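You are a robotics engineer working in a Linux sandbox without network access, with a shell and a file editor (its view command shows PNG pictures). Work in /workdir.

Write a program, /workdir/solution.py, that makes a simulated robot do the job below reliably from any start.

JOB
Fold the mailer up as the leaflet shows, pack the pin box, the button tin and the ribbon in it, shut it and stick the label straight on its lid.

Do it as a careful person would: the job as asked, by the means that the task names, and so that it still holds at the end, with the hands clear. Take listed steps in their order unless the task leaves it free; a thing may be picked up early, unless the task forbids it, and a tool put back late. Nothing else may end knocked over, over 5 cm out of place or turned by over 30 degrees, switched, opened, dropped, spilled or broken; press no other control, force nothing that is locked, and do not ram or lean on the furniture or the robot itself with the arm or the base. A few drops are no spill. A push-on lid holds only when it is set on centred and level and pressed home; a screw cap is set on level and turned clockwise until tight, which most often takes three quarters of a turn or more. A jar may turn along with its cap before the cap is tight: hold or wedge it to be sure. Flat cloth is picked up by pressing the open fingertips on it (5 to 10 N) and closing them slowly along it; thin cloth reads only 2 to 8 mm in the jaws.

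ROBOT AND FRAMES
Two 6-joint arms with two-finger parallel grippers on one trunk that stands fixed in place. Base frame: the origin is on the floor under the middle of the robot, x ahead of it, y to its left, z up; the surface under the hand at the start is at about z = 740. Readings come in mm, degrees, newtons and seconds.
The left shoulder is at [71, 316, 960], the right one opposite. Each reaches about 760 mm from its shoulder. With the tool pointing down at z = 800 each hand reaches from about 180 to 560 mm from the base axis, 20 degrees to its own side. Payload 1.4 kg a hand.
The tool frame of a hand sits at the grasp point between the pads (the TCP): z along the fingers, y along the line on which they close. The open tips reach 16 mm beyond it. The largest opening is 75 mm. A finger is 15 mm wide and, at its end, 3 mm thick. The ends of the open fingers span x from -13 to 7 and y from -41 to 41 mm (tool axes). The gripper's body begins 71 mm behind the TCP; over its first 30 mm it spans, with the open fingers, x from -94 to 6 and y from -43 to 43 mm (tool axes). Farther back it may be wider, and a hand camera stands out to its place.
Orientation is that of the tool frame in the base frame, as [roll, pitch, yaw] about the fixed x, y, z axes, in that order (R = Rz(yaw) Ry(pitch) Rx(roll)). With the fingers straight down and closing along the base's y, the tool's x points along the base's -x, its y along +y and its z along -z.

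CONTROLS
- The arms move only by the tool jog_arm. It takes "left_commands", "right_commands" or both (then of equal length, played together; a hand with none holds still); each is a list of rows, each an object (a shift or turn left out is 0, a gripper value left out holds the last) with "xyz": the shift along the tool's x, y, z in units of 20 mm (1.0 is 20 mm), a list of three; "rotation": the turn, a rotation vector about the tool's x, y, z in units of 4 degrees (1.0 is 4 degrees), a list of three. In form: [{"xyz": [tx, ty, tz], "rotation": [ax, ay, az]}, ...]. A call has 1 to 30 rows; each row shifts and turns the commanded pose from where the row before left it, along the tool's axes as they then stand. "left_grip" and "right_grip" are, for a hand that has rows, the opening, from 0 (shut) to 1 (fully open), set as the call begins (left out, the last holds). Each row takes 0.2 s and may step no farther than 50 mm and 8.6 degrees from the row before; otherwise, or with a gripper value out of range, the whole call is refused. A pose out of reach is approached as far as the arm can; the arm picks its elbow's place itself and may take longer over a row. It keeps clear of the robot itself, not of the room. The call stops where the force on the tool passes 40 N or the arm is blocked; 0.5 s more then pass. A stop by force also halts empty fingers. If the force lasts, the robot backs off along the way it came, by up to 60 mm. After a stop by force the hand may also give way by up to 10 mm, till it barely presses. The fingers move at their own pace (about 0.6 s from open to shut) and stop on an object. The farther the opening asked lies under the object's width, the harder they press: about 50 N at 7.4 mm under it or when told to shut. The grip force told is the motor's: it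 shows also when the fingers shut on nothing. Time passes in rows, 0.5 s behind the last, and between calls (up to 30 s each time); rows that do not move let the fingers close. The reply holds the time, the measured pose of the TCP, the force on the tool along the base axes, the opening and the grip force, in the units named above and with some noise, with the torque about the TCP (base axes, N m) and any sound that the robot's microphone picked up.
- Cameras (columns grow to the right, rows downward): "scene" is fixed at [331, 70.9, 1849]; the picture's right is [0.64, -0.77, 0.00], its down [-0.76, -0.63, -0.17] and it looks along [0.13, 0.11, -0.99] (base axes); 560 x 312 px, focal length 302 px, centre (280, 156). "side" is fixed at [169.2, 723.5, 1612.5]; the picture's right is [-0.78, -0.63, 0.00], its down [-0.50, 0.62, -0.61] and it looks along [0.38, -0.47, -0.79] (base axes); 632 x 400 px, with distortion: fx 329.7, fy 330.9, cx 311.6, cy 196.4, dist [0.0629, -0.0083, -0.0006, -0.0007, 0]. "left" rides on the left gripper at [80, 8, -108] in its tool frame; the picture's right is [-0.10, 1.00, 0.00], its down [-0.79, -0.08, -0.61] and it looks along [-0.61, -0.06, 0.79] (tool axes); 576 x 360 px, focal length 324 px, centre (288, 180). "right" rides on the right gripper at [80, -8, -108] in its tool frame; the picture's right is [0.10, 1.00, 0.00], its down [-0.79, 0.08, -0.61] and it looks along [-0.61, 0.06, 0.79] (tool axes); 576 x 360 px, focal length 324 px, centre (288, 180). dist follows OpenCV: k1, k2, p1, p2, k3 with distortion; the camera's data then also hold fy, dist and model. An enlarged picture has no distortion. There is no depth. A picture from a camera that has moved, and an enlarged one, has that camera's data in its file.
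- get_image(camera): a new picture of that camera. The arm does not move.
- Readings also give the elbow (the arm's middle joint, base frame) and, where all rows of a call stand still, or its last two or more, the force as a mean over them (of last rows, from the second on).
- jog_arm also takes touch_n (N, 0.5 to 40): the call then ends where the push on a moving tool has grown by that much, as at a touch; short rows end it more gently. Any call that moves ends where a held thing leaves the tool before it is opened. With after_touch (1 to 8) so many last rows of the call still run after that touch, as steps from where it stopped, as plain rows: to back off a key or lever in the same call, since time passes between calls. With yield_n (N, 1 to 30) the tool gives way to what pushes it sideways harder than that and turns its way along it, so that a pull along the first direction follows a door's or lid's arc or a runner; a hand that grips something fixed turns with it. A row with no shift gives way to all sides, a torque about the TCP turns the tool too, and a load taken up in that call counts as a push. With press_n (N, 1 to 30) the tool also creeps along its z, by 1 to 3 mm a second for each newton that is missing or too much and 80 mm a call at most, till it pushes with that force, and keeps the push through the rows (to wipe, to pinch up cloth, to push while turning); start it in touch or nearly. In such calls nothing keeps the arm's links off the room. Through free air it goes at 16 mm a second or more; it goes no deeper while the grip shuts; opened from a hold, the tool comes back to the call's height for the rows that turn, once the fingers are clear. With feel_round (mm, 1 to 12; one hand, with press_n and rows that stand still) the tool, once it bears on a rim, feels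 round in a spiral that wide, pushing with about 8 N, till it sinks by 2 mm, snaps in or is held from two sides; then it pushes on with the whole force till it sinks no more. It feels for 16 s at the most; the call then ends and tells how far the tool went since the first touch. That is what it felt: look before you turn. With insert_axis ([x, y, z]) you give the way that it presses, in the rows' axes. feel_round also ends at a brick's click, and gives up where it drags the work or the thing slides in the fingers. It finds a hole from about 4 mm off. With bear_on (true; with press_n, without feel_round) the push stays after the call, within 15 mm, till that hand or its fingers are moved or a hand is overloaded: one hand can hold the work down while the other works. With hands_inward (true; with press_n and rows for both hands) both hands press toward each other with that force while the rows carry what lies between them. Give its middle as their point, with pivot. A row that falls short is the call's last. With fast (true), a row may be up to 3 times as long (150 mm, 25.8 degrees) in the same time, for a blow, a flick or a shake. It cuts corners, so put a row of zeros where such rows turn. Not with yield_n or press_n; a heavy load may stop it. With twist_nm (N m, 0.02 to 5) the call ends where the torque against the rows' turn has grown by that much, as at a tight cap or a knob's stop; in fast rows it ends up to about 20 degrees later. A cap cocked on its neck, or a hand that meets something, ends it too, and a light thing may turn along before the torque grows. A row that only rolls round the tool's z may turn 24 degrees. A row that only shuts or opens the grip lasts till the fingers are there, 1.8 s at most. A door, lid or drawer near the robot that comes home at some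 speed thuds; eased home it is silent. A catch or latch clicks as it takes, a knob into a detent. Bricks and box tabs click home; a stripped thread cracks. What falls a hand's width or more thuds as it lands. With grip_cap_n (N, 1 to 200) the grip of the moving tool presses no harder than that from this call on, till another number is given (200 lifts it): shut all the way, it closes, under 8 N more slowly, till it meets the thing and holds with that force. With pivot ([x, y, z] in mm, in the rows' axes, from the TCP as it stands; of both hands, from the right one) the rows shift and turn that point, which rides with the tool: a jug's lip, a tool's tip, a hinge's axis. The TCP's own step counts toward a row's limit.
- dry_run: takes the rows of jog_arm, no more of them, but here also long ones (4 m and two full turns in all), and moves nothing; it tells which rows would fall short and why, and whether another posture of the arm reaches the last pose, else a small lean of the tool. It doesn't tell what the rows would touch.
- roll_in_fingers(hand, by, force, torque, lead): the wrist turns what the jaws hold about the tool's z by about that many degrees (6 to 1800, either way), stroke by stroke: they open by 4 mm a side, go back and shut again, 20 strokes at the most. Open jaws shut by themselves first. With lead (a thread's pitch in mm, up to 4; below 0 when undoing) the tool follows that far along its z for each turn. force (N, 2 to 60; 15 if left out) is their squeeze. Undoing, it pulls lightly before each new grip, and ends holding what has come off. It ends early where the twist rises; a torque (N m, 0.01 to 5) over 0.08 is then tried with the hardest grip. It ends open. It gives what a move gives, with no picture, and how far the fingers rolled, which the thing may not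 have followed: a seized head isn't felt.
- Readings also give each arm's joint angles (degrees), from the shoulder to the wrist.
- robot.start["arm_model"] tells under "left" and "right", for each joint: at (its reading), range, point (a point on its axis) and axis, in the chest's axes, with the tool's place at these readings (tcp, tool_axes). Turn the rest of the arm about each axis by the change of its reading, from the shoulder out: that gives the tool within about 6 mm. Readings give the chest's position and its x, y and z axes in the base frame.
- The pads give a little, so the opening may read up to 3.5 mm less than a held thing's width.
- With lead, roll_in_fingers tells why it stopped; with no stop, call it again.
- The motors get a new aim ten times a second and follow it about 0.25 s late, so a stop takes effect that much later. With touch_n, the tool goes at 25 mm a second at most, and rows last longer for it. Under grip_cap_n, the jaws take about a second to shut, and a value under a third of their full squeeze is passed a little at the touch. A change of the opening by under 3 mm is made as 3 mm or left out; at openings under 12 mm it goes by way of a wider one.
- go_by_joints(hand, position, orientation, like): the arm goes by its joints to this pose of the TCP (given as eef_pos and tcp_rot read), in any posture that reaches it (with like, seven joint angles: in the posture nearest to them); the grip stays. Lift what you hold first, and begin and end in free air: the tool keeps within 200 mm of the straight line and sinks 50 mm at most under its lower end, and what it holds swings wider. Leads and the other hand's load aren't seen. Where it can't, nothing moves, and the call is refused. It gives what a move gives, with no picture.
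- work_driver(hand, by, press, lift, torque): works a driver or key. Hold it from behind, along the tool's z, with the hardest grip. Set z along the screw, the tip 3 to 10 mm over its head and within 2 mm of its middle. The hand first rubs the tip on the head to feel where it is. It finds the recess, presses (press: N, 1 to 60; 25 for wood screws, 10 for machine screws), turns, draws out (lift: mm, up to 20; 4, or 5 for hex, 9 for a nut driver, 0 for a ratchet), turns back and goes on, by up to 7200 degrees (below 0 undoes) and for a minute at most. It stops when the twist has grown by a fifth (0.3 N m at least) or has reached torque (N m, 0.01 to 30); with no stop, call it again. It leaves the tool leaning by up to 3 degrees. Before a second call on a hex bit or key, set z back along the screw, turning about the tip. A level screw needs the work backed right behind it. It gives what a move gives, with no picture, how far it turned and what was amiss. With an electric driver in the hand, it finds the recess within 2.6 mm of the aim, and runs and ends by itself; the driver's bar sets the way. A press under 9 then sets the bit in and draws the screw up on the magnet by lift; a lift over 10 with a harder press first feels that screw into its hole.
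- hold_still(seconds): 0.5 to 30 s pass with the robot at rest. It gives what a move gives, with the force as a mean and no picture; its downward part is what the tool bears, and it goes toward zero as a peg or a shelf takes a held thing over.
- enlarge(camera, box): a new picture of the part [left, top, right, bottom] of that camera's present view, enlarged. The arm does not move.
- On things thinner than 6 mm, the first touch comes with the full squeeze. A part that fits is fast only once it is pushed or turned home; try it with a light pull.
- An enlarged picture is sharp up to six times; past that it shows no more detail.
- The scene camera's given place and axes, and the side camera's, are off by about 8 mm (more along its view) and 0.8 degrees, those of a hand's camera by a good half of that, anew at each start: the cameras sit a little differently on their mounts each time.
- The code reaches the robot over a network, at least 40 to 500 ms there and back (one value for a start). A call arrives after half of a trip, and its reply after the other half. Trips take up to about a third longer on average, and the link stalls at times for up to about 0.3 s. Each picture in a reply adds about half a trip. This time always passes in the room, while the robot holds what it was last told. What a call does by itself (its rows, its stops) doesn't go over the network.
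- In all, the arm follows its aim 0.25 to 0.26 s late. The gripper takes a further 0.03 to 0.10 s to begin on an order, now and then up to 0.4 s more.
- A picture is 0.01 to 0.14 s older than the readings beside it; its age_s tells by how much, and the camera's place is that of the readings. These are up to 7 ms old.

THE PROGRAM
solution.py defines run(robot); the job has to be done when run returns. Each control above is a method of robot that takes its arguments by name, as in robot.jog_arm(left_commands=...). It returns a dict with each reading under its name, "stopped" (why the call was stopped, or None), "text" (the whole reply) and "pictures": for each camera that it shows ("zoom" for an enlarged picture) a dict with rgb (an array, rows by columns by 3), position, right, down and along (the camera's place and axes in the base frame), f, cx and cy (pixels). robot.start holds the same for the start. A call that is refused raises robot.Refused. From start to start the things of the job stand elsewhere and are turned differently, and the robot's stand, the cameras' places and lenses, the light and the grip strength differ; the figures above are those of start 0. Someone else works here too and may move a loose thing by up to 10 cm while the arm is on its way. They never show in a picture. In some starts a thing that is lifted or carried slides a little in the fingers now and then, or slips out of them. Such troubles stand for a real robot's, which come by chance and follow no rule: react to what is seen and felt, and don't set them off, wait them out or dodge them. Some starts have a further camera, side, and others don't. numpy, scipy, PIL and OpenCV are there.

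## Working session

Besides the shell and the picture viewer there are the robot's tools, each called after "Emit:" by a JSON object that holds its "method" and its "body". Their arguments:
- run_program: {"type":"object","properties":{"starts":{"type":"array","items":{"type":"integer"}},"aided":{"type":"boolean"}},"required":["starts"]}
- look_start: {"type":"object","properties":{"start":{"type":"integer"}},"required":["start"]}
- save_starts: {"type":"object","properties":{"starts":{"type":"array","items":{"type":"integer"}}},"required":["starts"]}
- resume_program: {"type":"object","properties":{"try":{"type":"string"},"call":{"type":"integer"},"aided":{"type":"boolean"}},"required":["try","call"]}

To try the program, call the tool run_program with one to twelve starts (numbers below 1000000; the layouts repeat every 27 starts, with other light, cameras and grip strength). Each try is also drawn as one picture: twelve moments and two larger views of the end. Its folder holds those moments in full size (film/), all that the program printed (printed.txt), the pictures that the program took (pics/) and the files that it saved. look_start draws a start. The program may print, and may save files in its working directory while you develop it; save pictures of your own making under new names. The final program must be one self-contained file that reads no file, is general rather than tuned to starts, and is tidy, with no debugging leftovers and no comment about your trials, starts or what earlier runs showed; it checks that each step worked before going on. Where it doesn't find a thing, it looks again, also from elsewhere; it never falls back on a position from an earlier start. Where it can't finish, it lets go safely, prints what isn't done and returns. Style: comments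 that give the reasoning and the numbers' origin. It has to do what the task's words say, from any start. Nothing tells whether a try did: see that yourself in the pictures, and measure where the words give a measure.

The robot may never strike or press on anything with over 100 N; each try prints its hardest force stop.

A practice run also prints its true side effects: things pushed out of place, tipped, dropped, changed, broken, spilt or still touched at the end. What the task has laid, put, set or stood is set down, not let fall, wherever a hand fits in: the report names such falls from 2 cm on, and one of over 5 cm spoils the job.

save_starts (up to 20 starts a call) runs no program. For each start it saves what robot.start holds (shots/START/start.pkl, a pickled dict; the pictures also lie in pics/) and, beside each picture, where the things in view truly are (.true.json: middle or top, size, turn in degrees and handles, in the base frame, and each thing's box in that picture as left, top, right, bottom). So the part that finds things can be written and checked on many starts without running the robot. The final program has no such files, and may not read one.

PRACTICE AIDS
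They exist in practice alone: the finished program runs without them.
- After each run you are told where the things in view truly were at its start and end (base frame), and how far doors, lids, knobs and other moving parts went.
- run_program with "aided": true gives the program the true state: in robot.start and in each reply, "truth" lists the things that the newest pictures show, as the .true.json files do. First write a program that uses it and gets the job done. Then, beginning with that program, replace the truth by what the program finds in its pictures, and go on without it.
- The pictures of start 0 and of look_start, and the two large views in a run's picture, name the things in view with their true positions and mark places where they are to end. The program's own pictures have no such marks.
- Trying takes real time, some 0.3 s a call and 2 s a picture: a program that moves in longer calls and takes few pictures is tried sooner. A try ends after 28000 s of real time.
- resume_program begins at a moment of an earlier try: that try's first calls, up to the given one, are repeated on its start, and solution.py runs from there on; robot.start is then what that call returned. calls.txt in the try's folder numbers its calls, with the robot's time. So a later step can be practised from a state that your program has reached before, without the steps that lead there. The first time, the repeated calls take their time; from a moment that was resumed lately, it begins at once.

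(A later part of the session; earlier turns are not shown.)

```bash
cd /workdir && cat src/work.py
```

```text
# ---------------------------------------------------------------------------------------------- strokes
# A stroke is written for the mailer's right side, in its frame, and mirrored for the left. Each comes in several
# variants (mostly ways to lean the hand), and the one is taken that the arm reaches with the most room.

def lean(toward, tilt, camera):
    """Tool axes: fingers down, the camera's side at one heading, and then the hand leaned toward another."""
    return turn(way(toward + 90), tilt) @ axes(-Z, x=way(camera))


class Key:
    """One moment of a stroke. The inner face of one fingertip (finger: its side of the tool's y) is at point."""

    def __init__(self, point, R, width, finger=0, push=(0, 0, 0), angles=None):
        self.point, self.R, self.width, self.finger, self.push, self.angles = vec(*point), R, width, finger, vec(*push), angles or {}
        self.behind = 0                         # how far behind the fingertips the push acts
        self.carried = np.eye(4)                # where the hand has taken the mailer by then

    def moved(self, by, **changes):
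        key = copy.copy(self)
        key.__dict__.update(changes, point=self.point + by)
        return key

    def back(self, mm):
        return self.moved(-mm * self.R[:, 2], push=0 * Z)

    def placed(self, M, side):
        """The pose between the fingertips, the push, and where on the tool that acts."""
        M, flip, contact = M @ self.carried, vec(side, 1, 1), self.finger * self.width / 2 * Y
        T = pose(flip * (self.point - self.R @ contact), flip[:, None] * self.R * vec(1, side, 1))
        return M @ T, M[:3, :3] @ (flip * self.push), side * contact - self.behind * Z


class Stroke:
    """A variant of a stroke for one arm. make(**how) gives its keys; cost ranks it among the others."""

    def __init__(self, arm, side, make, how, cost, touch):
        self.arm, self.side, self.make, self.how, self.cost, self.touch = arm, side, make, how, cost, [on_side(name, side) for name in touch]
        self.shapes = []

    def keys(self):
        return self.make(**self.how)

    def revise(self, **how):
        self.keys = self.make(**self.how | how)

    def like(self, other):
        A, B = (stroke.keys[1].placed(np.eye(4), stroke.side)[0] for stroke in (self, other))
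        return self.arm is other.arm and np.less(gap(A, B), (9, 5)).all()


def variants(arms, make, touch, side=None, **ranges):
    """Strokes for all combinations of the ranges {name: {value: cost}}; side is each arm's own unless given."""
    return [Stroke(arm, side or arm.side, make, dict(zip(ranges, values)), sum(r[v] for r, v in zip(ranges.values(), values)), touch)
            for arm in arms for values in itertools.product(*ranges.values())]


def around(best, step, below, above, cost=1.0):
    return {best + i * step: cost * abs(i) ** 1.3 for i in range(-below, above + 1)}


def crowding(spare):
    """Cost of having little room: none from 10 mm on, and steep where the margins are used up."""
    return 0.4 * max(0, 10 - spare) + 2 * max(0, -spare)


SWINGS = (40, -70, -35, 0)
NO_PLAN = (np.inf,)     # a plan is its score, the lower the better, followed by its strokes


def best_of(plans):
    return min(plans, key=lambda plan: plan[0], default=NO_PLAN)


def strokes_of(plan):
    if plan is NO_PLAN:
        raise NoRoom('the hands have no room for it')
    note(f'{plan[0]:.1f}', *plan[1:]) #dev
    return plan[1:]


class Bench:
    """The robot, the mailer and the things around it."""

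    def __init__(self, body):
        self.body, self.mailer, self.table = body, Mailer(HANDIEST), None      # where to aim the cameras till it is seen
        self.ground = TABLE + 90                # the hands stay above this till the things on the table have been found
        self.wall = -380                        # in y; the room's wall is close on the right, but beyond the trunk and the table
        self.things, self.packed = {}, {}       # those that are packed are kept in the mailer's frame
        self.holder = None                      # the stroke of a hand that has the mailer in its jaws
        self.tolerance = np.inf                 # by how much a plan's score may exceed that on an empty table
        self.latest, self.failed = None, []     # the stroke under way, and those that came to grief

    def supposing(self, M=None, angles=None, **changes):
        """A copy to plan with, in which the mailer stands at M or has these angles."""
        other = copy.copy(self)
        other.__dict__.update(changes, mailer=Mailer(self.mailer.M if M is None else M, self.mailer.angles).folded(angles))
        return other

    def angle(self, name, side=1):
        return self.mailer.angles[on_side(name, side)]

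    def expect(self, angles, side=1):
        self.mailer = self.mailer.folded(angles, side)

    def where(self, name):
        """A thing's pose when it was last seen, or None."""
        return self.mailer.M @ self.packed[name].T if name in self.packed else self.things[name].T if name in self.things else None

    def note_item(self, name, T):
        """An item has been seen at T; None while it is in a hand."""
        self.things.pop(name, None)
        self.packed.pop(name, None)
        if T is not None and on_card(T):
            self.packed[name] = Thing(inv(self.mailer.M) @ T, ITEMS[name], 0)
        elif T is not None:
            self.things[name] = Thing(T, ITEMS[name], 6)

    def on_top(self, x, y):
        return cv2.pointPolygonTest(self.table, (x, y), False) > 0

    def clearance(self):
        """A function that tells how near balls of these radii come to the things on the table, up to 80 mm."""
        things = cKDTree(np.vstack([0 * Z] + [thing.points for thing in self.things.values()]))
        return lambda pts, radii=0: (np.minimum(things.query(pts, distance_upper_bound=80)[0], 80) - radii).min()

    def space(self, mailer, touch=(), other=None):
        packed = {name: apply(mailer.M, thing.points) for name, thing in self.packed.items()}
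        return Space({name: thing.points for name, thing in self.things.items()} | packed, mailer, self.ground, self.wall, touch, other)

    # ------------------------------------------------------------------ planning

    def examine(self, stroke, least):
        """Find the stroke's postures and the room that they leave; give up once it is under least."""
        arm, stroke.shapes, spare, q = stroke.arm, [], np.inf, None
        stroke.why = {} #dev
        for key in stroke.keys:
            T, push, contact = key.placed(self.mailer.M, stroke.side)
            q, left = arm.solve(T) if q is None else arm.follow(T, q)
            spare = min(spare, arm.slack(q) - 3 * left)
            why(stroke, reach=arm.slack(q) - 3 * left) #dev
            if spare >= least and np.linalg.norm(push) > 2:
                # The robot checks the posture that it is aimed at, which under a push lies far from the true one.
                aimed = arm.strained(q, push, contact)
                stroke.shapes.append(Shape(arm, aimed - arm.bend(aimed), key.width))
                spare = min(spare, stroke.shapes[-1].from_trunk() - 8, 2 * arm.room(aimed))
                why(stroke, aimtrunk=stroke.shapes[-1].from_trunk() - 8, aim=2 * arm.room(aimed)) #dev
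            if spare >= least:
                stroke.shapes.append(Shape(arm, q, key.width))
                mailer = self.mailer.folded(key.angles, stroke.side).carried(key.carried)
                margins = self.space(mailer, stroke.touch).margins(stroke.shapes[-1])
                spare = min(spare, *margins.values())
                why(stroke, **margins) #dev
            if spare < least:
                break
        return spare

    def ranked(self, strokes, beside, count=1):
        """Plans for the best few of the strokes, while the other arm passes through the shapes beside[arm]."""
        found = []
        for stroke in sorted(strokes, key=lambda stroke: stroke.cost):
            limit = found[count - 1][0] if len(found) >= count else 60
            if stroke.cost >= limit:
                break
            least = max(-6, np.interp(limit - stroke.cost, [0, 4, 52], [10, 0, -20]))      # the inverse of crowding
            spare = self.examine(stroke, least)
            for other in beside.get(stroke.arm, ()):
                if spare >= least:
                    spare = min([shape.from_arm(other) - 8 for shape in stroke.shapes] + [spare])
                    why(stroke, arm=min([shape.from_arm(other) - 8 for shape in stroke.shapes])) #dev
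            if spare >= least:
                found = sorted(found + [(stroke.cost + crowding(spare) + 6 * sum(map(stroke.like, self.failed)), stroke)], key=lambda plan: plan[0])
        return found[:count]

    def plan(self, strokes):
        """The best of the strokes, with the other arm at rest."""
        return best_of(self.ranked(strokes, {self.body.other(arm): [Shape(arm, self.lookout(arm), 75)] for arm in self.body.arms}))

    def plan_pair(self, strokes, helpers):
        """One of the strokes, and one of helpers(other arm) to go with it."""
        best = NO_PLAN
        for score, stroke in self.ranked(strokes, {}, 4):
            if score < best[0] - 2:
                other = self.body.other(stroke.arm)
                best = best_of([best] + [(score + extra, stroke, helper) for extra, helper in self.ranked(helpers(other), {other: stroke.shapes})])
        return best

    # ------------------------------------------------------------------ free air

    def travel(self, arm, q, width, load=0, blocked=()):
        """To the posture q, clear of everything known. Empty jaws go to width on the way."""
        arm.load = load
        try:
            other = self.body.other(arm)
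            rows = self.space(self.mailer, other=Shape(other, other.aim_q, other.width)).route(arm, q, (arm.width, width), blocked)
        finally:
            arm.load = 0
        start, first = arm.aim_q, len(rows) if load else len(rows) // 2 * (abs(width - 75 * arm.grip) > 1)
        try:
            self.body.play({arm: rows[:first]})
            if not load:
                arm.grip = width / 75
                self.body.play({arm: rows[first:]}, grip_cap_n=200)
        except Trouble:     # it met something unseen, so only the way that it came is known to be clear
            reached = np.argmin([sweep(row - arm.q) for row in rows])
            self.body.play({arm: rows[:reached][::-1] + [start]})
            if len(blocked) > 1 or sweep(rows[reached] - q) < 50:
                raise
            self.travel(arm, q, width, load, (*blocked, rows[reached]))

    def approach(self, stroke, load=0):
        """To the stroke's first key."""
        key, self.latest = stroke.keys[0], stroke
        q, left = stroke.arm.solve(key.placed(self.mailer.M, stroke.side)[0])
        if left > 8:
            raise Trouble(f'the {stroke.arm.name} arm cannot reach its work')
        self.travel(stroke.arm, q, key.width, load)

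    def lookout(self, arm):
        """High and to its own side, where an arm hides little from above and its camera sees the walls end on."""
        y = max(0.6 * self.mailer.M[1, 3] - 490 * arm.side, self.wall + 50)
        return arm.watching(apply(self.mailer.M, (0, 30, 50)), vec(290, y, 1040))

    def parks(self, arm, *swings):
        """Postures with the hand drawn in high and swung inward by so many degrees, as far as there is room."""
        postures = [vec(swing, -15, 105, 82, 90, 0) for swing in swings]
        return [q for q in postures if min(self.space(self.mailer).margins(Shape(arm, q, 75)).values()) > 5]

    def rest(self, *arms):
        for arm in arms:
            q = self.lookout(arm)
            if sweep(q - arm.aim_q) > 45 or arm.grip < 1:
                self.travel(arm, q, 75)

    def back_off(self):
        """After a mishap: end every push, open the jaws a little and draw the hands back, the one that holds last."""
        holder, self.holder = self.holder, None
        for arm in sorted(self.body.arms, key=lambda arm: bool(holder) and arm is holder.arm):
            T, rows = arm.now, [arm.q]
            if T[2, 3] < TABLE + 215:
                for mm in (0, 0, 0, 15, 30, 45, 60):
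                    rows.append(arm.follow(shifted(T, mm * unit(Z / 3 - T[:3, 2])), rows[-1], lever=60)[0])
                arm.push = np.zeros(3)
                self.body.play({arm: rows[:3]})
                arm.grip = min(1, (arm.width + 14 * (arm.width > 1)) / 75)
                self.body.play({arm: rows})

    # ------------------------------------------------------------------ looking

    def see(self, cameras, loose=(), others=()):
        """Fit the mailer to new pictures; others are further likely states. Gives how far it was off, and how well it fits."""
        guesses = [self.mailer.folded(angles) for angles in ({}, *others)]
        pics = [self.body.close_up(camera, np.vstack([guess.points(PANELS) for guess in guesses])) for camera in cameras]
        self.mailer, share = RIM.search(guesses, pics, loose)
        surveyed(self, guesses, loose, pics, share) #dev
        return np.dot(gap(self.mailer.M, guesses[0].M), (1, 2)), share

    def survey(self, loose=(), others=()):
        """Look at the mailer from above and from both sides, till it is where the cameras were aimed."""
        for _ in range(4):
            self.rest(*self.body.arms)
            angles = self.mailer.angles
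            off, share = self.see(('scene', 'left', 'right'), loose, others)
            if off < 40 and share > 0.2:
                return
            self.mailer = Mailer(self.mailer.M, angles)
            loose = loose if share > 0.2 else RIM.names[1:]
        raise Trouble('the mailer cannot be made out')

    def hidden(self, T, eye):
        """Does the mailer stand between the eye and a thing at T? Its points lie 8 mm apart."""
        rim = T[:3, 3] + np.array([22 * way(deg) + 12 * Z for deg in range(0, 360, 45)])
        sight = rim + np.arange(0, 250, 4)[:, None, None] * unit(eye - T[:3, 3])
        return cKDTree(self.mailer.points(PANELS)).query(sight, distance_upper_bound=7)[0].min() < 7

    def overlook(self, arm, T):
        """Bring the hand's camera nearly over T. False if it finds no clear view."""
        space, target = self.space(self.mailer), T[:3, 3]
        for dx, dy, dz in itertools.product((-30, 20, -80, -140, 60), (0, -60, 60), (330, 280)):
            q = arm.watching(target, target + (dx, arm.side * dy, dz))
            camera = arm.tool(q) @ arm.mount
            if unit(apply(inv(camera), target))[2] > cos(22) and not self.hidden(T, camera[:3, 3]) and min(space.margins(Shape(arm, q, 75)).values()) > 15:
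                self.make_way(self.body.other(arm), lambda shape: shape.from_arm(Shape(arm, q, 75)) > 90)
                self.travel(arm, q, 75)
                self.body.wait()
                return True
        return False

    def viewpoints(self, T=None, thorough=True):
        """Names of cameras to try, one after the other, with the arms put elsewhere in between; first for a thing at T."""
        if T is None:
            yield 'scene'
        else:
            # Into the mailer a hand sees much better: the walls' shadows and the lamp's glare do not blur the outlines.
            if not on_card(T) and not self.hidden(T, self.body.overhead[:3, 3]):
                self.uncover(T[:3, 3])
                yield 'scene'
            for arm in sorted(self.body.arms, key=lambda arm: arm.side * T[1, 3]):
                with contextlib.suppress(Trouble):
                    yield from [arm.name] * self.overlook(arm, T)
        for swing in SWINGS * thorough:
            for arm in self.body.arms:
                with contextlib.suppress(Trouble):
                    for q in self.parks(arm, swing):
                        self.travel(arm, q, 75)
            self.body.wait()
            yield from ('scene', 'left', 'right')

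    def make_way(self, arm, clear):
        """Take the arm aside, unless its shape is clear already."""
        postures = [arm.aim_q, self.lookout(arm)] + self.parks(arm, *SWINGS[::-1])
        q = next((q for q in postures if clear(Shape(arm, q, 75))), arm.aim_q)
        if q is not arm.aim_q:
            self.travel(arm, q, 75)

    def uncover(self, point):
        """Let the scene camera see the point."""
        for arm in self.body.arms:
            self.make_way(arm, lambda shape: not shape.hides(point, self.body.overhead[:3, 3]))

    def standing(self, name, T):
        """The pose T, at the height of what the thing would lie on there."""
        def over(F, size):
            return (np.abs(apply(inv(F), T[:3, 3])[:2]) < vec(*size[:2]) / 2).all()
        on_board = 'board' not in self.things or over(self.things['board'].T, SIZES['board'])
        height = SIZES['feeder'][2] if name == 'label' else CARD if over(self.mailer.M, (186, 98)) else SIZES['board'][2] * on_board
        return shifted(on_table(*T[:2, 3], heading(T[:, 0])), height * Z)

    def inspect(self, name, camera, T, reach=14, sway=90, expected=True):
        """The thing's pose if a close-up shows it near T and in T's plane, else None."""
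        pic = self.body.close_up(camera, T[None, :3, 3], max(SIZES[name]) / 2 + reach + 15)
        # In glare or deep shadow only the shape is left, which does not tell the tin from the ribbon.
        for look in [None] + ['any change'] * (name in ITEMS and not on_card(T) and (expected or name == 'pin box')):
            outline = Outline(name, pic, T, look)
            x, score = outline.refine(np.zeros(3), reach, sway)
            inspected(self, name, camera, outline, x, score) #dev
            if score > outline.surely - EXPECTED * expected:
                return outline.placed(x)

    def find(self, name, likely=None, thorough=True):
        """A thing's pose: where it is likely to be, or else anywhere on the table or in the mailer."""
        def places(camera):
            if likely is not None:
                yield likely
            pic = self.body.look(camera)
            areas = [(self.standing(name, on_table(0, 0, 0)) @ pose(520 * X), (350, 750))]
            for F, reach in [(self.standing(name, self.mailer.M), (70, 35))] * (name in ITEMS) + areas:
                outline = Outline(name, pic, F)
                yield from map(outline.placed, outline.candidates(*reach))

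        others = [T for T in map(self.where, set(ITEMS) - {name}) if T is not None]
        for camera in self.viewpoints(likely if likely is None else self.standing(name, likely), thorough):
            for place in places(camera):
                # The outline of one item can be taken for another's.
                if place is likely or all(np.hypot(*(place - T)[:2, 3]) > 25 for T in others):
                    T = self.inspect(name, camera, self.standing(name, place), expected=place is likely)
                    if T is not None:
                        return T
        raise Trouble(f'the {name} is nowhere to be seen')

    def begin(self, stroke, load=0):
        """To the stroke's first key, with the other arm out of the way. Someone may have moved the mailer meanwhile."""
        other, planned = self.body.other(stroke.arm), self.mailer
        self.rest(other)
        self.approach(stroke, load)
        off, _ = self.see(('scene', other.name))
        self.mailer = Mailer(self.mailer.M, planned.angles)
        if off > 10:
            raise Moved('the mailer was moved')
        self.mailer = planned

    # ------------------------------------------------------------------ at the work

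    def rows(self, stroke, keys, mm=15, deg=6, fewest=1):
        """Motor angles and pushes along straight lines through the keys."""
        arm, self.latest = stroke.arm, stroke
        rows, A, q, push = [], arm.aim, arm.aim_q, arm.push
        for key in keys:
            B, next_push, arm.contact = key.placed(self.mailer.M, stroke.side)
            d, a = gap(A, B)
            n = int(max(d / mm, a / deg, np.linalg.norm(next_push - push) / 5, fewest) * 0.999) + 1
            for t in np.arange(1, n + 1) / n:
                q, left = arm.follow(between(A, B, t), q)
                if left > 0.5:
                    q, left = arm.follow(between(A, B, t), q, lever=50)     # at a joint's end the hand leans a little instead
                if left > 8:
                    raise Trouble(f'the {arm.name} arm cannot reach its work')
                rows.append(np.r_[q, push + t * (next_push - push)])
            A, push = B, next_push
        return rows

    def go(self, stroke, *keys, mm=15, deg=6, squeeze=0, **options):
        """Through the keys in steps of that size, with the jaws as the first has them."""
        rows = self.rows(stroke, keys, mm, deg)
        stroke.arm.grip = max(0, keys[0].width - squeeze) / 75
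        self.body.play({stroke.arm: rows}, **options)

    def poise(self, stroke, *keys, **options):
        """As go, but ending in free air and as exactly as the joints allow."""
        self.go(stroke, *keys, **options)
        self.body.settle(stroke.arm)

    def pinch(self, stroke, key):
        """Shut the jaws on card, which they read as 2 to 2.6 mm."""
        self.go(stroke, key, key, key, squeeze=CARD)
        if not 1 < stroke.arm.width < 6:
            raise Trouble(f'the {stroke.arm.name} jaws missed the card')

    def insist(self, stroke, *keys, within=3, **options):
        """As go, against card that pushes back: at each key the push grows till the fingertip is there. True if it is."""
        extra = np.zeros(3)
        for key in keys:
            for _ in range(6):
                self.go(stroke, *[key.moved(0, push=key.push + extra)] * 2, mm=8, **options)
                frame = self.mailer.M[:3, :3] * vec(stroke.side, 1, 1)
                miss = (key.point - self.fingertip(stroke, key.finger)) * vec(0, 1, 1)
                if np.linalg.norm(miss) < within:
                    break
                extra += 0.8 * stroke.arm.force_for(frame @ miss) @ frame
                extra /= max(1, np.linalg.norm(extra) / 8)
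            peek(self, f'{_} {key.point} {key.push + extra}', stroke, key.finger) #dev
            if np.linalg.norm(miss) > 3 * within:
                return False
        return True

    def fingertip(self, stroke, finger=0):
        """Where a fingertip is, in the stroke's own frame."""
        p = apply(stroke.arm.now, stroke.side * finger * stroke.arm.width / 2 * Y)
        return apply(inv(self.mailer.M), p) * vec(stroke.side, 1, 1)

    def follow_holder(self):
        """The mailer goes where the hand that holds it goes."""
        held, now = self.holder.keys[3].placed(np.eye(4), self.holder.side)[0], self.holder.arm.now
        yaw = heading((now @ inv(held))[:, 1]) - 90
        self.mailer = Mailer(on_table(*(now[:3, 3] - turn(Z, yaw) @ held[:3, 3])[:2], yaw), self.mailer.angles)

    @contextlib.contextmanager
    def gripped(self, stroke):
        """One hand holds a panel meanwhile. The stroke's keys: above, around it, shut, and pressing down."""
        above, around_it, shut, upright = stroke.keys[:4]
        self.begin(stroke)
        self.poise(stroke, around_it)
        self.pinch(stroke, shut)
        self.holder = stroke
        self.go(stroke, upright, squeeze=CARD)
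        self.expect(upright.angles)
        self.follow_holder()
        yield
        self.follow_holder()
        self.go(stroke, stroke.keys[2], squeeze=CARD)
        self.go(stroke, *[stroke.keys[1]] * 2, stroke.keys[0])
        self.holder = None
        self.expect(stroke.keys[0].angles)

    @contextlib.contextmanager
    def pressed(self, *strokes):
        """One hand or both press the mailer down meanwhile. A stroke's keys: above, near, in touch, and pressing."""
        for stroke, start in zip(strokes, (self.begin, self.approach)):
            start(stroke)
            self.poise(stroke, stroke.keys[1])
            # By degrees: fingertips that slip off an edge under the whole force hit the table hard.
            touch, press = stroke.keys[2:4]
            for share in (0.3, 0.6, 1):
                self.go(stroke, *[touch] * (share < 0.5), press.moved(0, push=share * press.push), mm=4)
                if self.fingertip(stroke)[2] < touch.point[2] - 7:
                    raise Trouble(f'the {stroke.arm.name} fingertips found no hold')
            peek(self, f'holds {touch.point}', stroke) #dev
        yield
        self.body.play({stroke.arm: self.rows(stroke, stroke.keys[2::-1]) for stroke in strokes})
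```

```bash
cd /workdir && cat src/fit.py src/box.py && sed -n 1,120p src/see.py
```

```text
# ---------------------------------------------------------------------------------------------- seeing the folded mailer

class Rim:
    """Points along the blank's cut edges and creases, each with its panel and the direction across the edge."""
    CORNER = vec(230, 120)

    def __init__(self):
        self.names = list(PANELS)
        self.map = np.full((390, 460), 255, np.uint8)       # the panel that each square mm belongs to
        for i, panel in enumerate(PANELS.values()):
            cv2.fillPoly(self.map, [np.int32(panel.shape[:, :2] + self.CORNER + 0.5)], i)
        rows = []
        for shape in (OUTLINE, SLOT[::-1], [(-u, v) for u, v in SLOT]):
            for a, b in zip(np.array(shape), np.roll(shape, -1, 0)):
                n = round(np.linalg.norm(b - a) / 3)
                for p in a + np.outer((np.arange(n) + 0.5) / max(n, 1), b - a):
                    out = unit(b - a)[::-1] * [1, -1]
                    depth = [cv2.pointPolygonTest(np.float32(panel.shape[:, :2]), tuple(p - out), True) for panel in PANELS.values()]
                    rows.append([*p, CARD / 2, *out, 0, np.argmax(depth)])
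        cuts = len(rows)
        for i, panel in enumerate(list(PANELS.values())[1:], 1):
            ends = panel.shape[np.abs(panel.shape @ panel.out - panel.at) < 1] @ panel.axis
            rows += [[*(panel.hinge + t * panel.axis), *panel.out, i] for t in np.arange(ends.min() + 1.5, ends.max(), 3)]
        rows = np.array(rows)
        self.points, self.out, self.panel, self.cut = rows[:, :3], rows[:, 3:6], rows[:, 6].astype(int), np.arange(len(rows)) < cuts
        self.parent = np.array([self.names.index(panel.parent or 'floor') for panel in PANELS.values()])[self.panel]
        self.carries = np.eye(len(PANELS), dtype=bool)      # [panel, crease]: does that crease move the panel?
        for i, panel in enumerate(list(PANELS.values())[1:], 1):
            self.carries[i] |= self.carries[self.names.index(panel.parent)]

    def seen(self, mailer, eye):
        """Where a teal face ends as seen from eye: points, the direction away from the teal, and their panels."""
        frames = np.array(list(mailer.frames.values()))
        F = frames[self.panel]
        P = np.einsum('nij,nj->ni', F[:, :3, :3], self.points) + F[:, :3, 3]
        out, before = (np.einsum('nij,nj->ni', G[:, :3, :3], self.out) for G in (F, frames[self.parent]))
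        facing, cut = ((eye - P) * F[:, :3, 2]).sum(1, keepdims=True), ((eye - P) * out).sum(1, keepdims=True)
        front = F[:, :3, 2] * np.where(facing > 0, 1, -1)
        away = (np.abs(facing) * out - cut * front) / np.hypot(facing, cut)
        # Where the brown cut shows, teal card behind it ends there too. A crease is an edge if both its panels lie to one side.
        brown = self.cut & (cut[:, 0] > 0.5 * np.abs(facing[:, 0]))
        ridge = ~self.cut & ((before * away).sum(1) < 0)
        P, away, panel = (np.concatenate([a[self.cut], b[brown], c[ridge]]) for a, b, c in (
            (P + front * CARD / 2, P - front * CARD / 2, P - away * CARD / 2), (away, -away, -away), (self.panel,) * 3))
        free = np.ones(len(P), bool)
        for i, back in enumerate(map(inv, frames)):
            p, e = apply(back, P) - CARD / 2 * Z, apply(back, eye) - CARD / 2 * Z
            behind = np.flatnonzero((p[:, 2] * np.sign(e[2]) < -2) & (panel != i))
            hit = (p[behind] + (e - p[behind]) * p[behind, 2:] / (p[behind, 2:] - e[2]))[:, :2] + self.CORNER + 0.5
            free[behind] &= self.map[tuple(np.int32(np.clip(hit, 0, (459, 389))).T[::-1])] != i
        return P[free], away[free], panel[free]

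    def match(self, mailer, camera, pic, scale):
        """For each edge point of the picture: the rim's point that is most like it, its miss in mm, and how far to trust it."""
        R, eye = camera[:3, :3], camera[:3, 3]
        P, away, panel = self.seen(mailer, eye)
        c, m = (P - eye) @ R, away @ R
        rays, normals = pic.edges
        depth, weight = c[:, 2].mean(), 6 + 2 * scale
        tree = cKDTree(np.c_[depth * c[:, :2] / c[:, 2:], weight * m[:, :2] / np.linalg.norm(m[:, :2], axis=1, keepdims=True)])
        far, i = tree.query(np.c_[depth * rays[:, :2], weight * normals])
        miss = (m[i] * (c[i] - rays * c[i, 2:])).sum(1)
        return P[i], away[i], panel[i], miss, (far < 3 + 2.5 * scale) / (1 + (miss / scale) ** 2) ** 2

    def agreement(self, mailer, cameras, pics, scale):
        """How many edge points agree, less one for each 25 pixels of card left out or of wood covered."""
        total = 0
        for camera, pic in zip(cameras, pics):
            covered = np.zeros(pic.evidence.shape, np.uint8)
            for name, F in mailer.frames.items():
                c = apply(inv(camera) @ F, PANELS[name].shape)
                cv2.fillPoly(covered, [np.int32(pic.centre + pic.f * c[:, :2] / np.maximum(c[:, 2:], 20))], 1)
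            wrong = (pic.evidence > 0).sum() - pic.evidence[covered > 0].sum()
            total += self.match(mailer, camera, pic, scale)[-1].sum() - wrong / 25
        return total

    def fit(self, guess, doubts, pics, scales=(24, 14, 8, 4, 2, 1.2)):
        """Move the mailer, its creases and the cameras till the rim lies on the edges seen.

        doubts are the expected errors of guess: x, y, yaw, then each panel's angle.
        Gives how many edge points agree, the mailer and the cameras' poses."""
        n = len(doubts)
        spread = np.concatenate([doubts] + [pic.doubts for pic in pics])
        x = np.zeros(len(spread))
        for scale in np.repeat(scales, 3):
            M = shifted(guess.M @ pose(0 * Z, turn(Z, x[2])), vec(x[0], x[1], 0))
            mailer = Mailer(M, {name: guess.angles[name] + change for name, change in zip(self.names, x[3:n])})
            hinges = [(M[:3, 3], Z)] + [(apply(F, PANELS[name].hinge), F[:3, :3] @ PANELS[name].axis) for name, F in mailer.frames.items()]
            at, axis = map(np.array, zip(*hinges))
            A, b, cameras = np.diag(spread ** -2), -x * spread ** -2, []
            for k, pic in enumerate(pics):
                own = slice(n + 6 * k, n + 6 * k + 6)
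                cameras.append(pic.T @ nudge(x[own]))
                R, eye = cameras[k][:3, :3], cameras[k][:3, 3]
                P, away, panel, miss, trust = self.match(mailer, cameras[k], pic, scale)
                J = np.zeros((len(P), len(x)))
                J[:, :2] = away[:, :2]
                J[:, 2:n] = np.radians(cross(P, away) @ axis.T - away @ cross(axis, at).T)
                J[:, 3:n] *= self.carries[panel]
                J[:, own] = -np.c_[away @ R, np.radians(cross(P - eye, away) @ R)]
                # Neighbouring points share their errors, so each counts for a fraction only.
                JW = J.T * trust / (2 + 1.2 * scale) ** 2
                A, b = A + JW @ J, b - JW @ miss
            x += np.linalg.solve(A, b)
        return self.agreement(mailer, cameras, pics, 2), mailer, cameras

    def search(self, guesses, pics, loose):
        """As fit, from the best of the guesses; the mailer may have been moved far, and the creases named in loose may
        have any angle. Gives the mailer and the share of the edges seen that it explains."""
        doubts = np.r_[15, 15, 6, [6 if name in loose else 1.5 for name in self.names]]
        edges = max(300, sum(len(pic.edges[0]) for pic in pics))
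        better = functools.partial(max, key=lambda found: found[0])
        best = better([self.fit(guess, doubts, pics) for guess in guesses])
        for guess in (guesses[0].folded({'floor': deg}) for deg in (0, guesses[0].angles['back wall'])):
            if best[0] > 0.35 * edges:
                break
            middle = guess.points(PANELS).mean(0)
            card = np.argwhere(largest(pics[0].evidence > 0))[::9, ::-1]
            shift = pics[0].on_level(card, middle[2]).mean(0) - middle if len(card) else 0 * Z
            for M in [guess.M] + [shifted(about(middle, Z, yaw) @ guess.M, shift) for yaw in (0, 20, -20, 40, -40)]:
                best = better(best, self.fit(Mailer(M, guess.angles), doubts, pics))
        for name in loose:
            _, mailer, cameras = best
            others = [mailer.folded({name: deg}) for deg in range(-20, 125, 10) if abs(deg - mailer.angles[name]) > 7]
            scores = [self.agreement(other, cameras, pics, 7) for other in others]
            if max(scores) > self.agreement(mailer, cameras, pics, 7) + 2:
                found = self.fit(others[np.argmax(scores)], doubts, pics, (8, 4, 2, 1.2))
                best = found if found[0] > best[0] + 6 else best
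        return best[1], best[0] / edges


RIM = Rim()


# ---------------------------------------------------------------------------------------------- the mailer

def rectangle(u0, u1, v0, v1):
    return [(u0, v0), (u1, v0), (u1, v1), (u0, v1)]


class Panel:
    """A stiff piece of the blank. It hangs on its parent by a crease that lies `at` mm along `out`."""

    def __init__(self, parent, out, at, shape):
        self.parent, self.out, self.at = parent, out, at
        self.hinge, self.axis = at * out + CARD / 2 * Z, np.cross(out, Z)
        self.shape = np.c_[shape, np.full(len(shape), CARD / 2)]
        self.length = np.ptp(self.shape @ self.axis)
        rim = [np.linspace(a, b, int(np.linalg.norm(b - a) / 5) + 1, endpoint=False) for a, b in zip(self.shape, np.roll(self.shape, -1, 0))]
        lo, hi = self.shape.min(0), self.shape.max(0)
        grid = [(u, v, CARD / 2) for u in np.arange(lo[0] + 6, hi[0], 8) for v in np.arange(lo[1] + 6, hi[1], 8)
                if cv2.pointPolygonTest(np.float32(shape), (u, v), True) > 3]
        self.points = np.vstack(rim + [np.reshape(grid, (-1, 3))])


def cut_panels():
    panels = {'floor': Panel(None, -Y, -49, rectangle(-93.3, 93.3, -49, 49)),
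              'front wall': Panel('floor', -Y, 49, mirrored(FRONT[1:] + [(90.5, -49)])),
              'back wall': Panel('floor', Y, 49, rectangle(-90.5, 90.5, 49, 110.3)),
              'lid': Panel('back wall', Y, 110, rectangle(-82.6, 82.6, 110, 205)),
              'tuck flap': Panel('lid', Y, 205, mirrored(FLAP))}
    for name, s in (('right', 1), ('left', -1)):
        for part, parent, at, shape in (('front ear', 'front wall', 90, np.array(EAR) * [1, -1]), ('back ear', 'back wall', 90, EAR),
                                        ('lid wing', 'lid', 82.2, WING), ('outer wall', 'floor', 93.3, rectangle(93.3, 154.2, -50, 50)),
                                        ('wall top', name + ' outer wall', 154.2, rectangle(154.2, 161.2, -46.2, 46.2)),
                                        ('inner wall', name + ' wall top', 161.2, [(161.2, -46), (220.2, -43.2), (220.2, 43.2), (161.2, 46)])):
            panels[f'{name} {part}'] = Panel(parent, s * X, at, np.array(shape) * [s, 1])
    return panels


PANELS = cut_panels()
HANDIEST = on_table(425, 0, -90)        # nearer, a leaning hand meets the trunk; farther, the wrists run out of reach


def on_side(name, side):
    return name if side > 0 else ' '.join({'right': 'left', 'left': 'right'}.get(word, word) for word in name.split())


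class Mailer:
    """Where the mailer stands (M) and how far each crease is folded, in degrees.

    The floor's angle is that by which the lid's weight has tipped it up about its back edge."""

    def __init__(self, M, angles=None):
        self.M, self.angles = M, dict(dict.fromkeys(PANELS, 0.0), **(angles or {}))
        self.frames = {}
        for name, panel in PANELS.items():
            self.frames[name] = self.frames.get(panel.parent, M) @ about(panel.hinge, panel.axis, self.angles[name])

    def folded(self, angles, side=1):
        return Mailer(self.M, {**self.angles, **{on_side(name, side): deg for name, deg in angles.items()}}) if angles else self

    def carried(self, D):
        return self if np.array_equal(D, np.eye(4)) else Mailer(self.M @ D, self.angles)

    def points(self, names):
        return np.vstack([np.empty((0, 3))] + [apply(self.frames[n], PANELS[n].points) for n in names])


# ---------------------------------------------------------------------------------------------- pictures

TABLE = 740.0
CARD = 3.0


class Picture:
    def __init__(self, data):
        self.rgb, self.f, self.centre = data['rgb'], data['f'], vec(data['cx'], data['cy'])
        R = Rot.from_matrix(np.column_stack([data['right'], data['down'], data['along']])).as_matrix()
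        self.T = pose(data['position'], R)
        self.size = vec(*self.rgb.shape[1::-1])

    def pixels(self, pts):
        p = apply(inv(self.T), pts)
        return self.centre + self.f * p[..., :2] / np.maximum(p[..., 2:], 1)

    def rays(self, px):
        px = np.asarray(px, float)
        return np.concatenate([(px - self.centre) / self.f, np.ones(px.shape[:-1] + (1,))], -1)

    def on_level(self, px, z):
        d = self.rays(px) @ self.T[:3, :3].T
        return self.T[:3, 3] + d * (z - self.T[2, 3]) / np.minimum(d[..., 2:], -0.02)

    def logs(self):
        return np.log(cv2.GaussianBlur(self.rgb.astype(np.float32), (0, 0), 0.7) + 12).transpose(2, 0, 1)

    def tealness(self):
        """Over 0.2 on the card, under -0.1 on the wood, in light and in shadow."""
        im = cv2.GaussianBlur(self.rgb.astype(np.float32), (0, 0), 0.7)
        return ((im[..., 1] + im[..., 2]) / 2 - im[..., 0]) / (im.mean(2) + 15), im

    def evidence(self):
        """1 on teal card, -1 on bare wood, 0 on whatever may hide either."""
        t, im = self.tealness()
        return np.float32(t > 0.2) - ((t < -0.15) & (im.mean(2) > 50))

    def card_edges(self):
        """Points (to a fraction of a pixel) where card borders on wood: there the red is half way up."""
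        t, im = self.tealness()
        k = np.ones((5, 5), np.uint8)
        near = (cv2.dilate(np.uint8(t > 0.2), k) & cv2.dilate(np.uint8((t < -0.05) & (im.mean(2) > 70)), k)) > 0
        hi, lo = cv2.dilate(im[..., 0], k), cv2.erode(im[..., 0], k)
        s, out = im[..., 0] - (hi + lo) / 2, []
        for dy, dx in ((0, 1), (1, 0)):
            cut = np.s_[:s.shape[0] - dy, :s.shape[1] - dx]
            a, b = s[cut], s[dy:, dx:]
            y, x = np.nonzero((a * b < 0) & near[cut] & (np.abs(a - b) > 0.12 * (hi - lo)[cut]))
            w = a[y, x] / (a[y, x] - b[y, x])
            out.append(np.c_[x + dx * w + 0.5, y + dy * w + 0.5])
        return np.vstack(out)

    def edges(self):
        """Rays to where teal card borders on anything redder (there the red is half way up), and which way that lies."""
        t, im = self.tealness()
        k, red = np.ones((5, 5), np.uint8), im[..., 0]
        hi, lo = cv2.dilate(red, k), cv2.erode(red, k)
        near = (cv2.dilate(t, k) > 0.25) & (cv2.erode(t, k) < 0.4 * cv2.dilate(t, k)) & (hi - lo > 18)
        slope = np.dstack([ndimage.gaussian_filter(red, 1.3, order=order) for order in ((0, 1), (1, 0))])
        s, px, normals = red - (hi + lo) / 2, [], []
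        for dy, dx in ((0, 1), (1, 0)):
            cut = np.s_[:s.shape[0] - dy, :s.shape[1] - dx]
            a, b = s[cut], s[dy:, dx:]
            y, x = np.nonzero((a * b < 0) & (near & (np.abs(slope[..., dy]) > np.abs(slope[..., dx])))[cut] & (np.abs(a - b) > 0.12 * (hi - lo)[cut]))
            w = a[y, x] / (a[y, x] - b[y, x])
            px.append(np.c_[x + dx * w + 0.5, y + dy * w + 0.5])
            normals.append(slope[y, x] / np.linalg.norm(slope[y, x], axis=1, keepdims=True))
        px, normals = np.vstack(px), np.vstack(normals)
        some = np.random.default_rng(0).permutation(len(px))[:900]
        return self.rays(px[some]), normals[some]


# ---------------------------------------------------------------------------------------------- the blank
# The mailer's frame: origin on the table under the middle of the floor panel, x (u) to the right along the long
# side, y (v) toward the lid, z up. The cut was measured from pictures of the flat blank, in mm.

def quarter(cu, cv, r, a0, a1):
    return [(cu + r * cos(a), cv + r * sin(a)) for a in np.linspace(a0, a1, 7)]


def mirrored(half):
    return half + [(-u, v) for u, v in half[::-1]]


EAR = [(90.5, 52.3), (131, 52.9), (134.6, 56.6), (134.6, 92.2), (110, 106.6), (90.5, 107.9)]
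WING = [(82.6, 112.8), (97.7, 116.6), (109.3, 124), (122.6, 137.3), (133.8, 152.8), (133.8, 179.7), (82.6, 197.4)]
FLAP = [(77.3, 205)] + quarter(55.3, 237, 22, 0, 90)
FRONT = quarter(0, -110, 10, 90, 0) + [(90.5, -110)]
SIDE = [(90.5, 49.6), (155, 50.4), (155, 46.3), (220.2, 43.2)]
OUTLINE = mirrored(FRONT + [(u, -v) for u, v in EAR[::-1] + SIDE] + SIDE[::-1] + EAR + [(90.5, 110.5), (82.6, 110.5)]
                   + WING + [(82.6, 205)] + FLAP)
SLOT = [(84.3, -11), (89.3, -11), (89.3, 11), (84.3, 11)]


class Blank:
    """Signed distance from the flat blank's outline, and fits of pictures to it."""
    FINE, CORNER = 3, vec(320, 200)

    def __init__(self):
        mask = np.zeros((560 * self.FINE, 640 * self.FINE), np.uint8)
        for shape, value in ((OUTLINE, 1), (SLOT, 0), ([(-u, v) for u, v in SLOT], 0)):
            cv2.fillPoly(mask, [np.int32((np.array(shape) + self.CORNER) * self.FINE * 16 + 0.5)], value, shift=4)
        inside, outside = (cv2.distanceTransform(m, cv2.DIST_L2, cv2.DIST_MASK_PRECISE) for m in (mask, 1 - mask))
        self.field = cv2.GaussianBlur(outside - inside + 0.5, (0, 0), 1) / self.FINE

    def distance(self, pts):
        return ndimage.map_coordinates(self.field, ((pts[:, :2] + self.CORNER) * self.FINE).T[::-1], output=float, order=1, mode='nearest')

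    def misfit(self, camera, rays):
        """How far edge rays pass the outline (of the card's top or bottom face), in mm as seen from 250 mm."""
        d, o = rays @ camera[:3, :3].T, camera[:3, 3]
        reach = [(z - o[2]) / np.minimum(d[:, 2:], -0.05) for z in (CARD, 0)]
        return np.minimum(*[self.distance(o + d * t) for t in reach]) * 250 / reach[0][:, 0]
```

```bash
cd /workdir && cat src/dev.py src/main.py
```

```text
import pickle, os, sys
DIGITS = 0; WANT = ['F', 'B']
np.set_printoptions(suppress=True, precision=1, linewidth=200)
class Counting:
    def __init__(self, robot): self.r, self.n, self.start, self.Refused = robot, 0, robot.start, robot.Refused
    def __getattr__(self, k):
        f = getattr(self.r, k)
        def g(**kw):
            self.n += 1
            self.last = f(**kw)
            for t in self.last.get('truth', []): TRUTH[t['name']] = t
            if k in ('jog_arm', 'hold_still', 'go_by_joints'):
                for l in self.last['text'].splitlines():
                    if not (l.startswith(('time', 'chest', 'stops so')) or 'joints allow' in l or any(l.split(':')[0].endswith(e) for e in ('eef_pos', 'tcp_rot', 'force', 'moment', 'width', 'angles', 'elbow'))): print(f'   ({self.n})', l[:250])
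            return self.last
        return g
def save(body, tag, **kw):
    r = body.robot; body.wait(); body.robot = None
    pickle.dump(dict(body=body.__dict__ and {k: v for k, v in body.__dict__.items() if k not in ('left', 'right', 'arms')}, left=body.left.__dict__ | {'chain': body.left.chain.__dict__}, right=body.right.__dict__ | {'chain': body.right.chain.__dict__}, n=r.n, start=r.start, **kw), open(f'{tag}.pkl', 'wb'))
    body.robot = r
    print('SAVED', tag, 'call', r.n)
def load(robot, path):
    d = pickle.load(open(path, 'rb'))
    r = Counting(robot); r.n = d['n']; r.start = d['start']
    body = Body(r); body.__dict__.update(d['body']); body.robot = r
    for a in body.arms:
        ch = a.chain; ch.__dict__.update(d[a.name]['chain']); a.__dict__.update(d[a.name]); a.chain = ch
    return body, d
SHORT = {'floor': 'tip', 'front wall': 'F', 'back wall': 'B', 'lid': 'LID', 'tuck flap': 'T', 'right front ear': 'rfe', 'left front ear': 'lfe', 'right back ear': 'rbe', 'left back ear': 'lbe', 'right outer wall': 'RO', 'left outer wall': 'LO', 'right wall top': 'RT', 'left wall top': 'LT', 'right inner wall': 'RI', 'left inner wall': 'LI', 'right lid wing': 'rw', 'left lid wing': 'lw'}
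def true_M(seen):
    a = seen['mailer']; ang = {k: seen['mailer ' + k]['now'] for k in PANELS if 'mailer ' + k in seen}
    def known(k): return k == 'floor' or (k in ang and known(PANELS[k].parent))
    ks = [k for k in ang if known(PANELS[k].parent)]; m = Mailer(np.eye(4), ang)
    def res(x):
        M = on_table(*x); out = [x - vec(*a['centre'][:2], a['yaw'])]
        for k in ks:
            F = M @ m.frames[PANELS[k].parent]; e = apply(inv(F), seen['mailer ' + k]['pivot']) - PANELS[k].hinge
            out.append([e @ PANELS[k].out] + ([e @ PANELS[k].axis] if 'ear' not in k and 'wing' not in k else []))
        return np.concatenate(out)
    return on_table(*least_squares(res, vec(*a['centre'][:2], a['yaw']), loss='soft_l1').x)
def whence(e):
    import traceback
    return '@' + '>'.join(f.name for f in traceback.extract_tb(e.__traceback__)[2:]) + ' ' + ([f.line for f in traceback.extract_tb(e.__traceback__)][-2:][0] or '')[:70]
def why(s, **kw):
    for k, v in kw.items(): s.why[k] = min(v, s.why.get(k, 99))
def note(what, *strokes):
    for s in strokes: print('  *', what, s.arm.name, s.side, str(getattr(s, 'info', {k: np.round(v).astype(int).tolist() for k, v in s.how.items()})).replace('\n', '').replace('.', '').replace('  ', '').replace("'", ''), ' '.join(f'{k}:{v:.0f}' for k, v in s.why.items() if v < 10))
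import time; T0 = time.time(); TRUTH = {}; CORR = np.eye(4); PEEK = True; STOP = None; RESUME = None; SURVEY = None
def announce(step): print(f'== {step.what} #{step.made} call {step.bench.body.robot.n} real {time.time() - T0:.0f} cpu {time.process_time():.0f}')
def angles_text(seen): return ' '.join(f"{v}={seen['mailer ' + k]['now']:.0f}" for k, v in SHORT.items() if 'mailer ' + k in seen and abs(seen['mailer ' + k]['now']) >= 1.5)
def peek(bench, tag, stroke=None, finger=0, at=(0, 30, 50), size=150):
    body, M = bench.body, bench.mailer.M; r = body.robot; s = ''
    if stroke: tag += f' tip {bench.fingertip(stroke, finger)} w {stroke.arm.width} f {M[:3, :3].T @ stroke.arm.felt * vec(stroke.side, 1, 1)}'
    if PEEK:
        cam = 'side' if 'side' in r.start['pictures'] else 'scene'
        pic = Picture(r.start['pictures'][cam]); p = apply(M, at)
        c = pic.pixels(p); s = size * pic.f / np.linalg.norm(p - pic.T[:3, 3]); k = pic.size[0] / pic.size[1]
        rep = r.enlarge(camera=cam, box=[int(v) for v in np.clip([c[0] - s * k, c[1] - s, c[0] + s * k, c[1] + s], 0, np.tile(pic.size, 2))])
        seen = {t['name']: t for t in rep.get('truth', [])}; s = angles_text(seen)
        if 'mailer' in seen:
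            m = seen['mailer']; e = inv(M) @ CORR @ true_M(seen); s += f" | M {e[0, 3]:.1f} {e[1, 3]:.1f} {heading(e[:, 0]):.1f}" + (f" tilt {m['tilt']}" if m['tilt'] else '')
    print(f'  [{r.n}] {tag}: {s}', body.heard[-40:])
def lpeek(bench, stroke, tag): peek(bench, tag, stroke, size=80)
def true_things(th, C=np.eye(4)):
    at = lambda n, z=0: C @ shifted(on_table(*th[n]['centre'][:2], th[n]['yaw']), z * Z)
    out = {n: Thing(at(n, 8), ITEMS[n], 3) for n in ITEMS}
    a, b = (vec(*th[n]['centre']) for n in ('button tin', 'ribbon'))
    out['board'] = Thing(C @ on_table(*(a + b)[:2] / 2, heading(b - a) + 90), (100, 230, 8), 4)
    out['feeder'] = Thing(at('label') @ pose(47 * Y), SIZES['feeder']); out['label'] = Thing(at('label', 75), SIZES['label'])
    return out
def things_of(i, C=np.eye(4)):
    import json, glob
    return true_things({t['name']: t for t in json.load(open(glob.glob(f'/workdir/shots/{i}/pics/*scene.true.json')[0]))['things']}, C)
def true_mailer(guess):
    return Mailer(CORR @ true_M(TRUTH), {**guess.angles, 'floor': TRUTH['mailer']['tilt'] or 0, **{k: TRUTH['mailer ' + k]['now'] for k in SHORT if 'mailer ' + k in TRUTH}})
def compare(m, t):
    e = inv(t.M) @ m.M
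    return f"err {e[0, 3]:.1f} {e[1, 3]:.1f} {heading(e[:, 0]):.1f} | " + ' '.join(f'{v}={m.angles[k]:.0f}' + (f'({t.angles[k]:.0f})' if abs(m.angles[k] - t.angles[k]) > 2.5 else '') for k, v in SHORT.items() if max(abs(m.angles[k]), abs(t.angles[k])) > 3)
def slim(p): return {k: v for k, v in p.__dict__.items() if k not in ('edges', 'evidence', 'logs')}
def surveyed(bench, guesses, loose, pics, share):
    t = true_mailer(bench.mailer) if 'mailer' in TRUTH else bench.mailer; n = bench.body.robot.n
    pickle.dump(dict(guess=(guesses[0].M, guesses[0].angles), others=[g.angles for g in guesses[1:]], true=(t.M, t.angles), found=(bench.mailer.M, bench.mailer.angles), loose=loose, pics=[slim(p) for p in pics]), open(f'v{n:04d}.pkl', 'wb'))
    text = compare(bench.mailer, t)
    print(f'  <{n}> {share:.2f} at {bench.mailer.M[:2, 3].round()} {heading(bench.mailer.M[:, 0]):.0f}', text if len(pics) > 2 else text.split('|')[0])
    for k in [k for k in TRUTH if k.startswith('mailer ')]: del TRUTH[k]
def inspected(bench, name, camera, outline, x, score):
    T, t, e = outline.placed(x), TRUTH.get('parts board' if name == 'board' else name), ''
    if t: e = f"err {(T[:3, 3] - apply(CORR, t['centre']))[:2]} {wrap(heading(T[:, 0]) - t['yaw'] - heading(CORR[:, 0]), 180) * (not outline.round):.1f}"
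    pickle.dump(dict(name=name, F=outline.F, x=x, pic=slim(outline.pic), true=t and apply(CORR, t['centre'])), open(f'i{bench.body.robot.n:04d}.pkl', 'wb'))
    print(f'  ({bench.body.robot.n}) {name} {camera} {score:.2f} at {T[:3, 3].round()} by {x}', e)
def calibrated(bench, pic, m):
    global CORR
    if 'mailer' in TRUTH: CORR = bench.mailer.M @ inv(true_M(TRUTH))
    print('scene', round(RIM.agreement(bench.mailer, [bench.body.overhead], [pic], 2) / len(pic.edges[0]), 2), (inv(pic.T) @ bench.body.overhead)[:3, 3], 'corr', apply(CORR, bench.mailer.M[:3, 3]) - bench.mailer.M[:3, 3], round(heading(CORR[:, 0]), 2))
def checkpoint(bench, steps):
    k = len(leaflet(bench)[:STOP]) - len(steps); f = lambda d: {n: (t.T, t.size, t.berth) for n, t in d.items()}
    save(bench.body, f'k{k:02d}', k=k, M=bench.mailer.M, angles=bench.mailer.angles, things=f(bench.things), packed=f(bench.packed), table=bench.table, span=(bench.wall,), corr=CORR)
def begin_dev(bench, robot):
    global CORR, get_ready
    if not RESUME: return bench, 0
    body, d = load(robot.r, '/workdir/runs/' + RESUME); bench = Bench(body); bench.ground = TABLE
    bench.mailer, bench.table, CORR = Mailer(d['M'], d['angles']), d['table'], d['corr']
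    bench.things, bench.packed = ({n: Thing(*v) for n, v in d[k].items()} for k in ('things', 'packed'))
    bench.wall = d['span'][0]
    if SURVEY:
        bench.mailer = Mailer(*pickle.load(open(f"/workdir/runs/{RESUME.split('/')[0]}/v{SURVEY:04d}.pkl", 'rb'))['found'])
        body.robot.n = SURVEY; body.wait(); body.anchor(*body.arms)
        for a in body.arms: a.resync()
    get_ready = lambda bench: None
    return bench, d['k']
def to_log():
    import builtins
    global print
    def print(*a):
        with open('log.txt', 'a') as f: builtins.print(*a, file=f)
        if str(a[0]).startswith(('Done', 'Stopped')): builtins.print(str(a[0]).split('\n')[0])


# ---------------------------------------------------------------------------------------------- the job

def leaflet(bench):
    """The steps, in the leaflet's order."""
    left, right = bench.body.arms
    # The back wall comes first, or the lid's weight tips the blank over; and once more, as it has to stand by itself.
    walls = [FoldWall(bench, 'back wall', 76, 66), FoldWall(bench, 'front wall', 64, 54), FoldWall(bench, 'back wall', 86, 79)]
    edges = {arm: LiftEdge(bench, SIDE_PANELS[2], -28, arm.side) for arm in (right, left)}      # best before the front wall is in the way
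    ears = {arm: [FoldEar(bench, arm, 'right front ear'), FoldEar(bench, arm, 'right back ear')] for arm in edges}
    raising, rolling = {arm: RaiseSide(bench, arm) for arm in (left, right)}, {arm: RollSide(bench, arm) for arm in edges}
    packing = [Pack(bench, name) for name in SLOTS]
    closing = [FoldWing(bench, right), FoldWing(bench, left), FoldFlap(bench, 'fold the tuck flap'), Shut(bench, 'shut the lid'),
               LayLabel(bench, 'lay the label on the lid'), PressLabel(bench, 'stick the label down straight')]
    closing[0].needs = packing      # the last item may have pushed the first
    for arm in edges:
        chain = [*walls, *ears[arm], raising[arm], rolling[arm], *packing, *closing]
        for first, second in [*zip(chain, chain[1:]), (walls[0], edges[arm]), (edges[arm], raising[arm])]:
            second.after += (first,)
    return [walls[0], *edges.values(), *walls[1:], *ears[right], *ears[left], *raising.values(), *rolling.values(), *packing, *closing]


def advance(bench, steps):
    """Achieves the first step; or, if that has no room yet, one at the mailer's other end, which makes the mailer shorter."""
    ready = [step for step in steps if not set(step.after) & set(steps)]
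    for bench.tolerance, choice in ((9, ready[:1]), (11, ready), (np.inf, 3 * ready)):
        for step in choice:
            with contextlib.suppress(NoRoom):
                step.achieve()
                return steps.remove(step)
    raise Trouble(f'there is no room to {steps[0].what}')


def run(robot):
    robot = Counting(robot); to_log() #dev
    robot.start = pickle.load(open('/workdir/runs/' + RESUME, 'rb'))['start'] if RESUME else robot.start #dev
    bench = Bench(Body(robot))
    bench, first = begin_dev(bench, robot) #dev
    steps = leaflet(bench)
    steps = steps[max(0, first):STOP] #dev
    try:
        get_ready(bench)
        while steps:
            checkpoint(bench, steps) #dev
            advance(bench, steps)
        checkpoint(bench, steps) #dev
        print('Done: the mailer is folded, packed, shut and labelled.')
    except (Trouble, robot.Refused) as trouble:
        print(f'Stopped: {trouble}.\nNot done:', ', '.join(dict.fromkeys(step.what for step in steps)))
        with contextlib.suppress(Trouble, robot.Refused):
            bench.back_off()
            bench.rest(*bench.body.arms)
```

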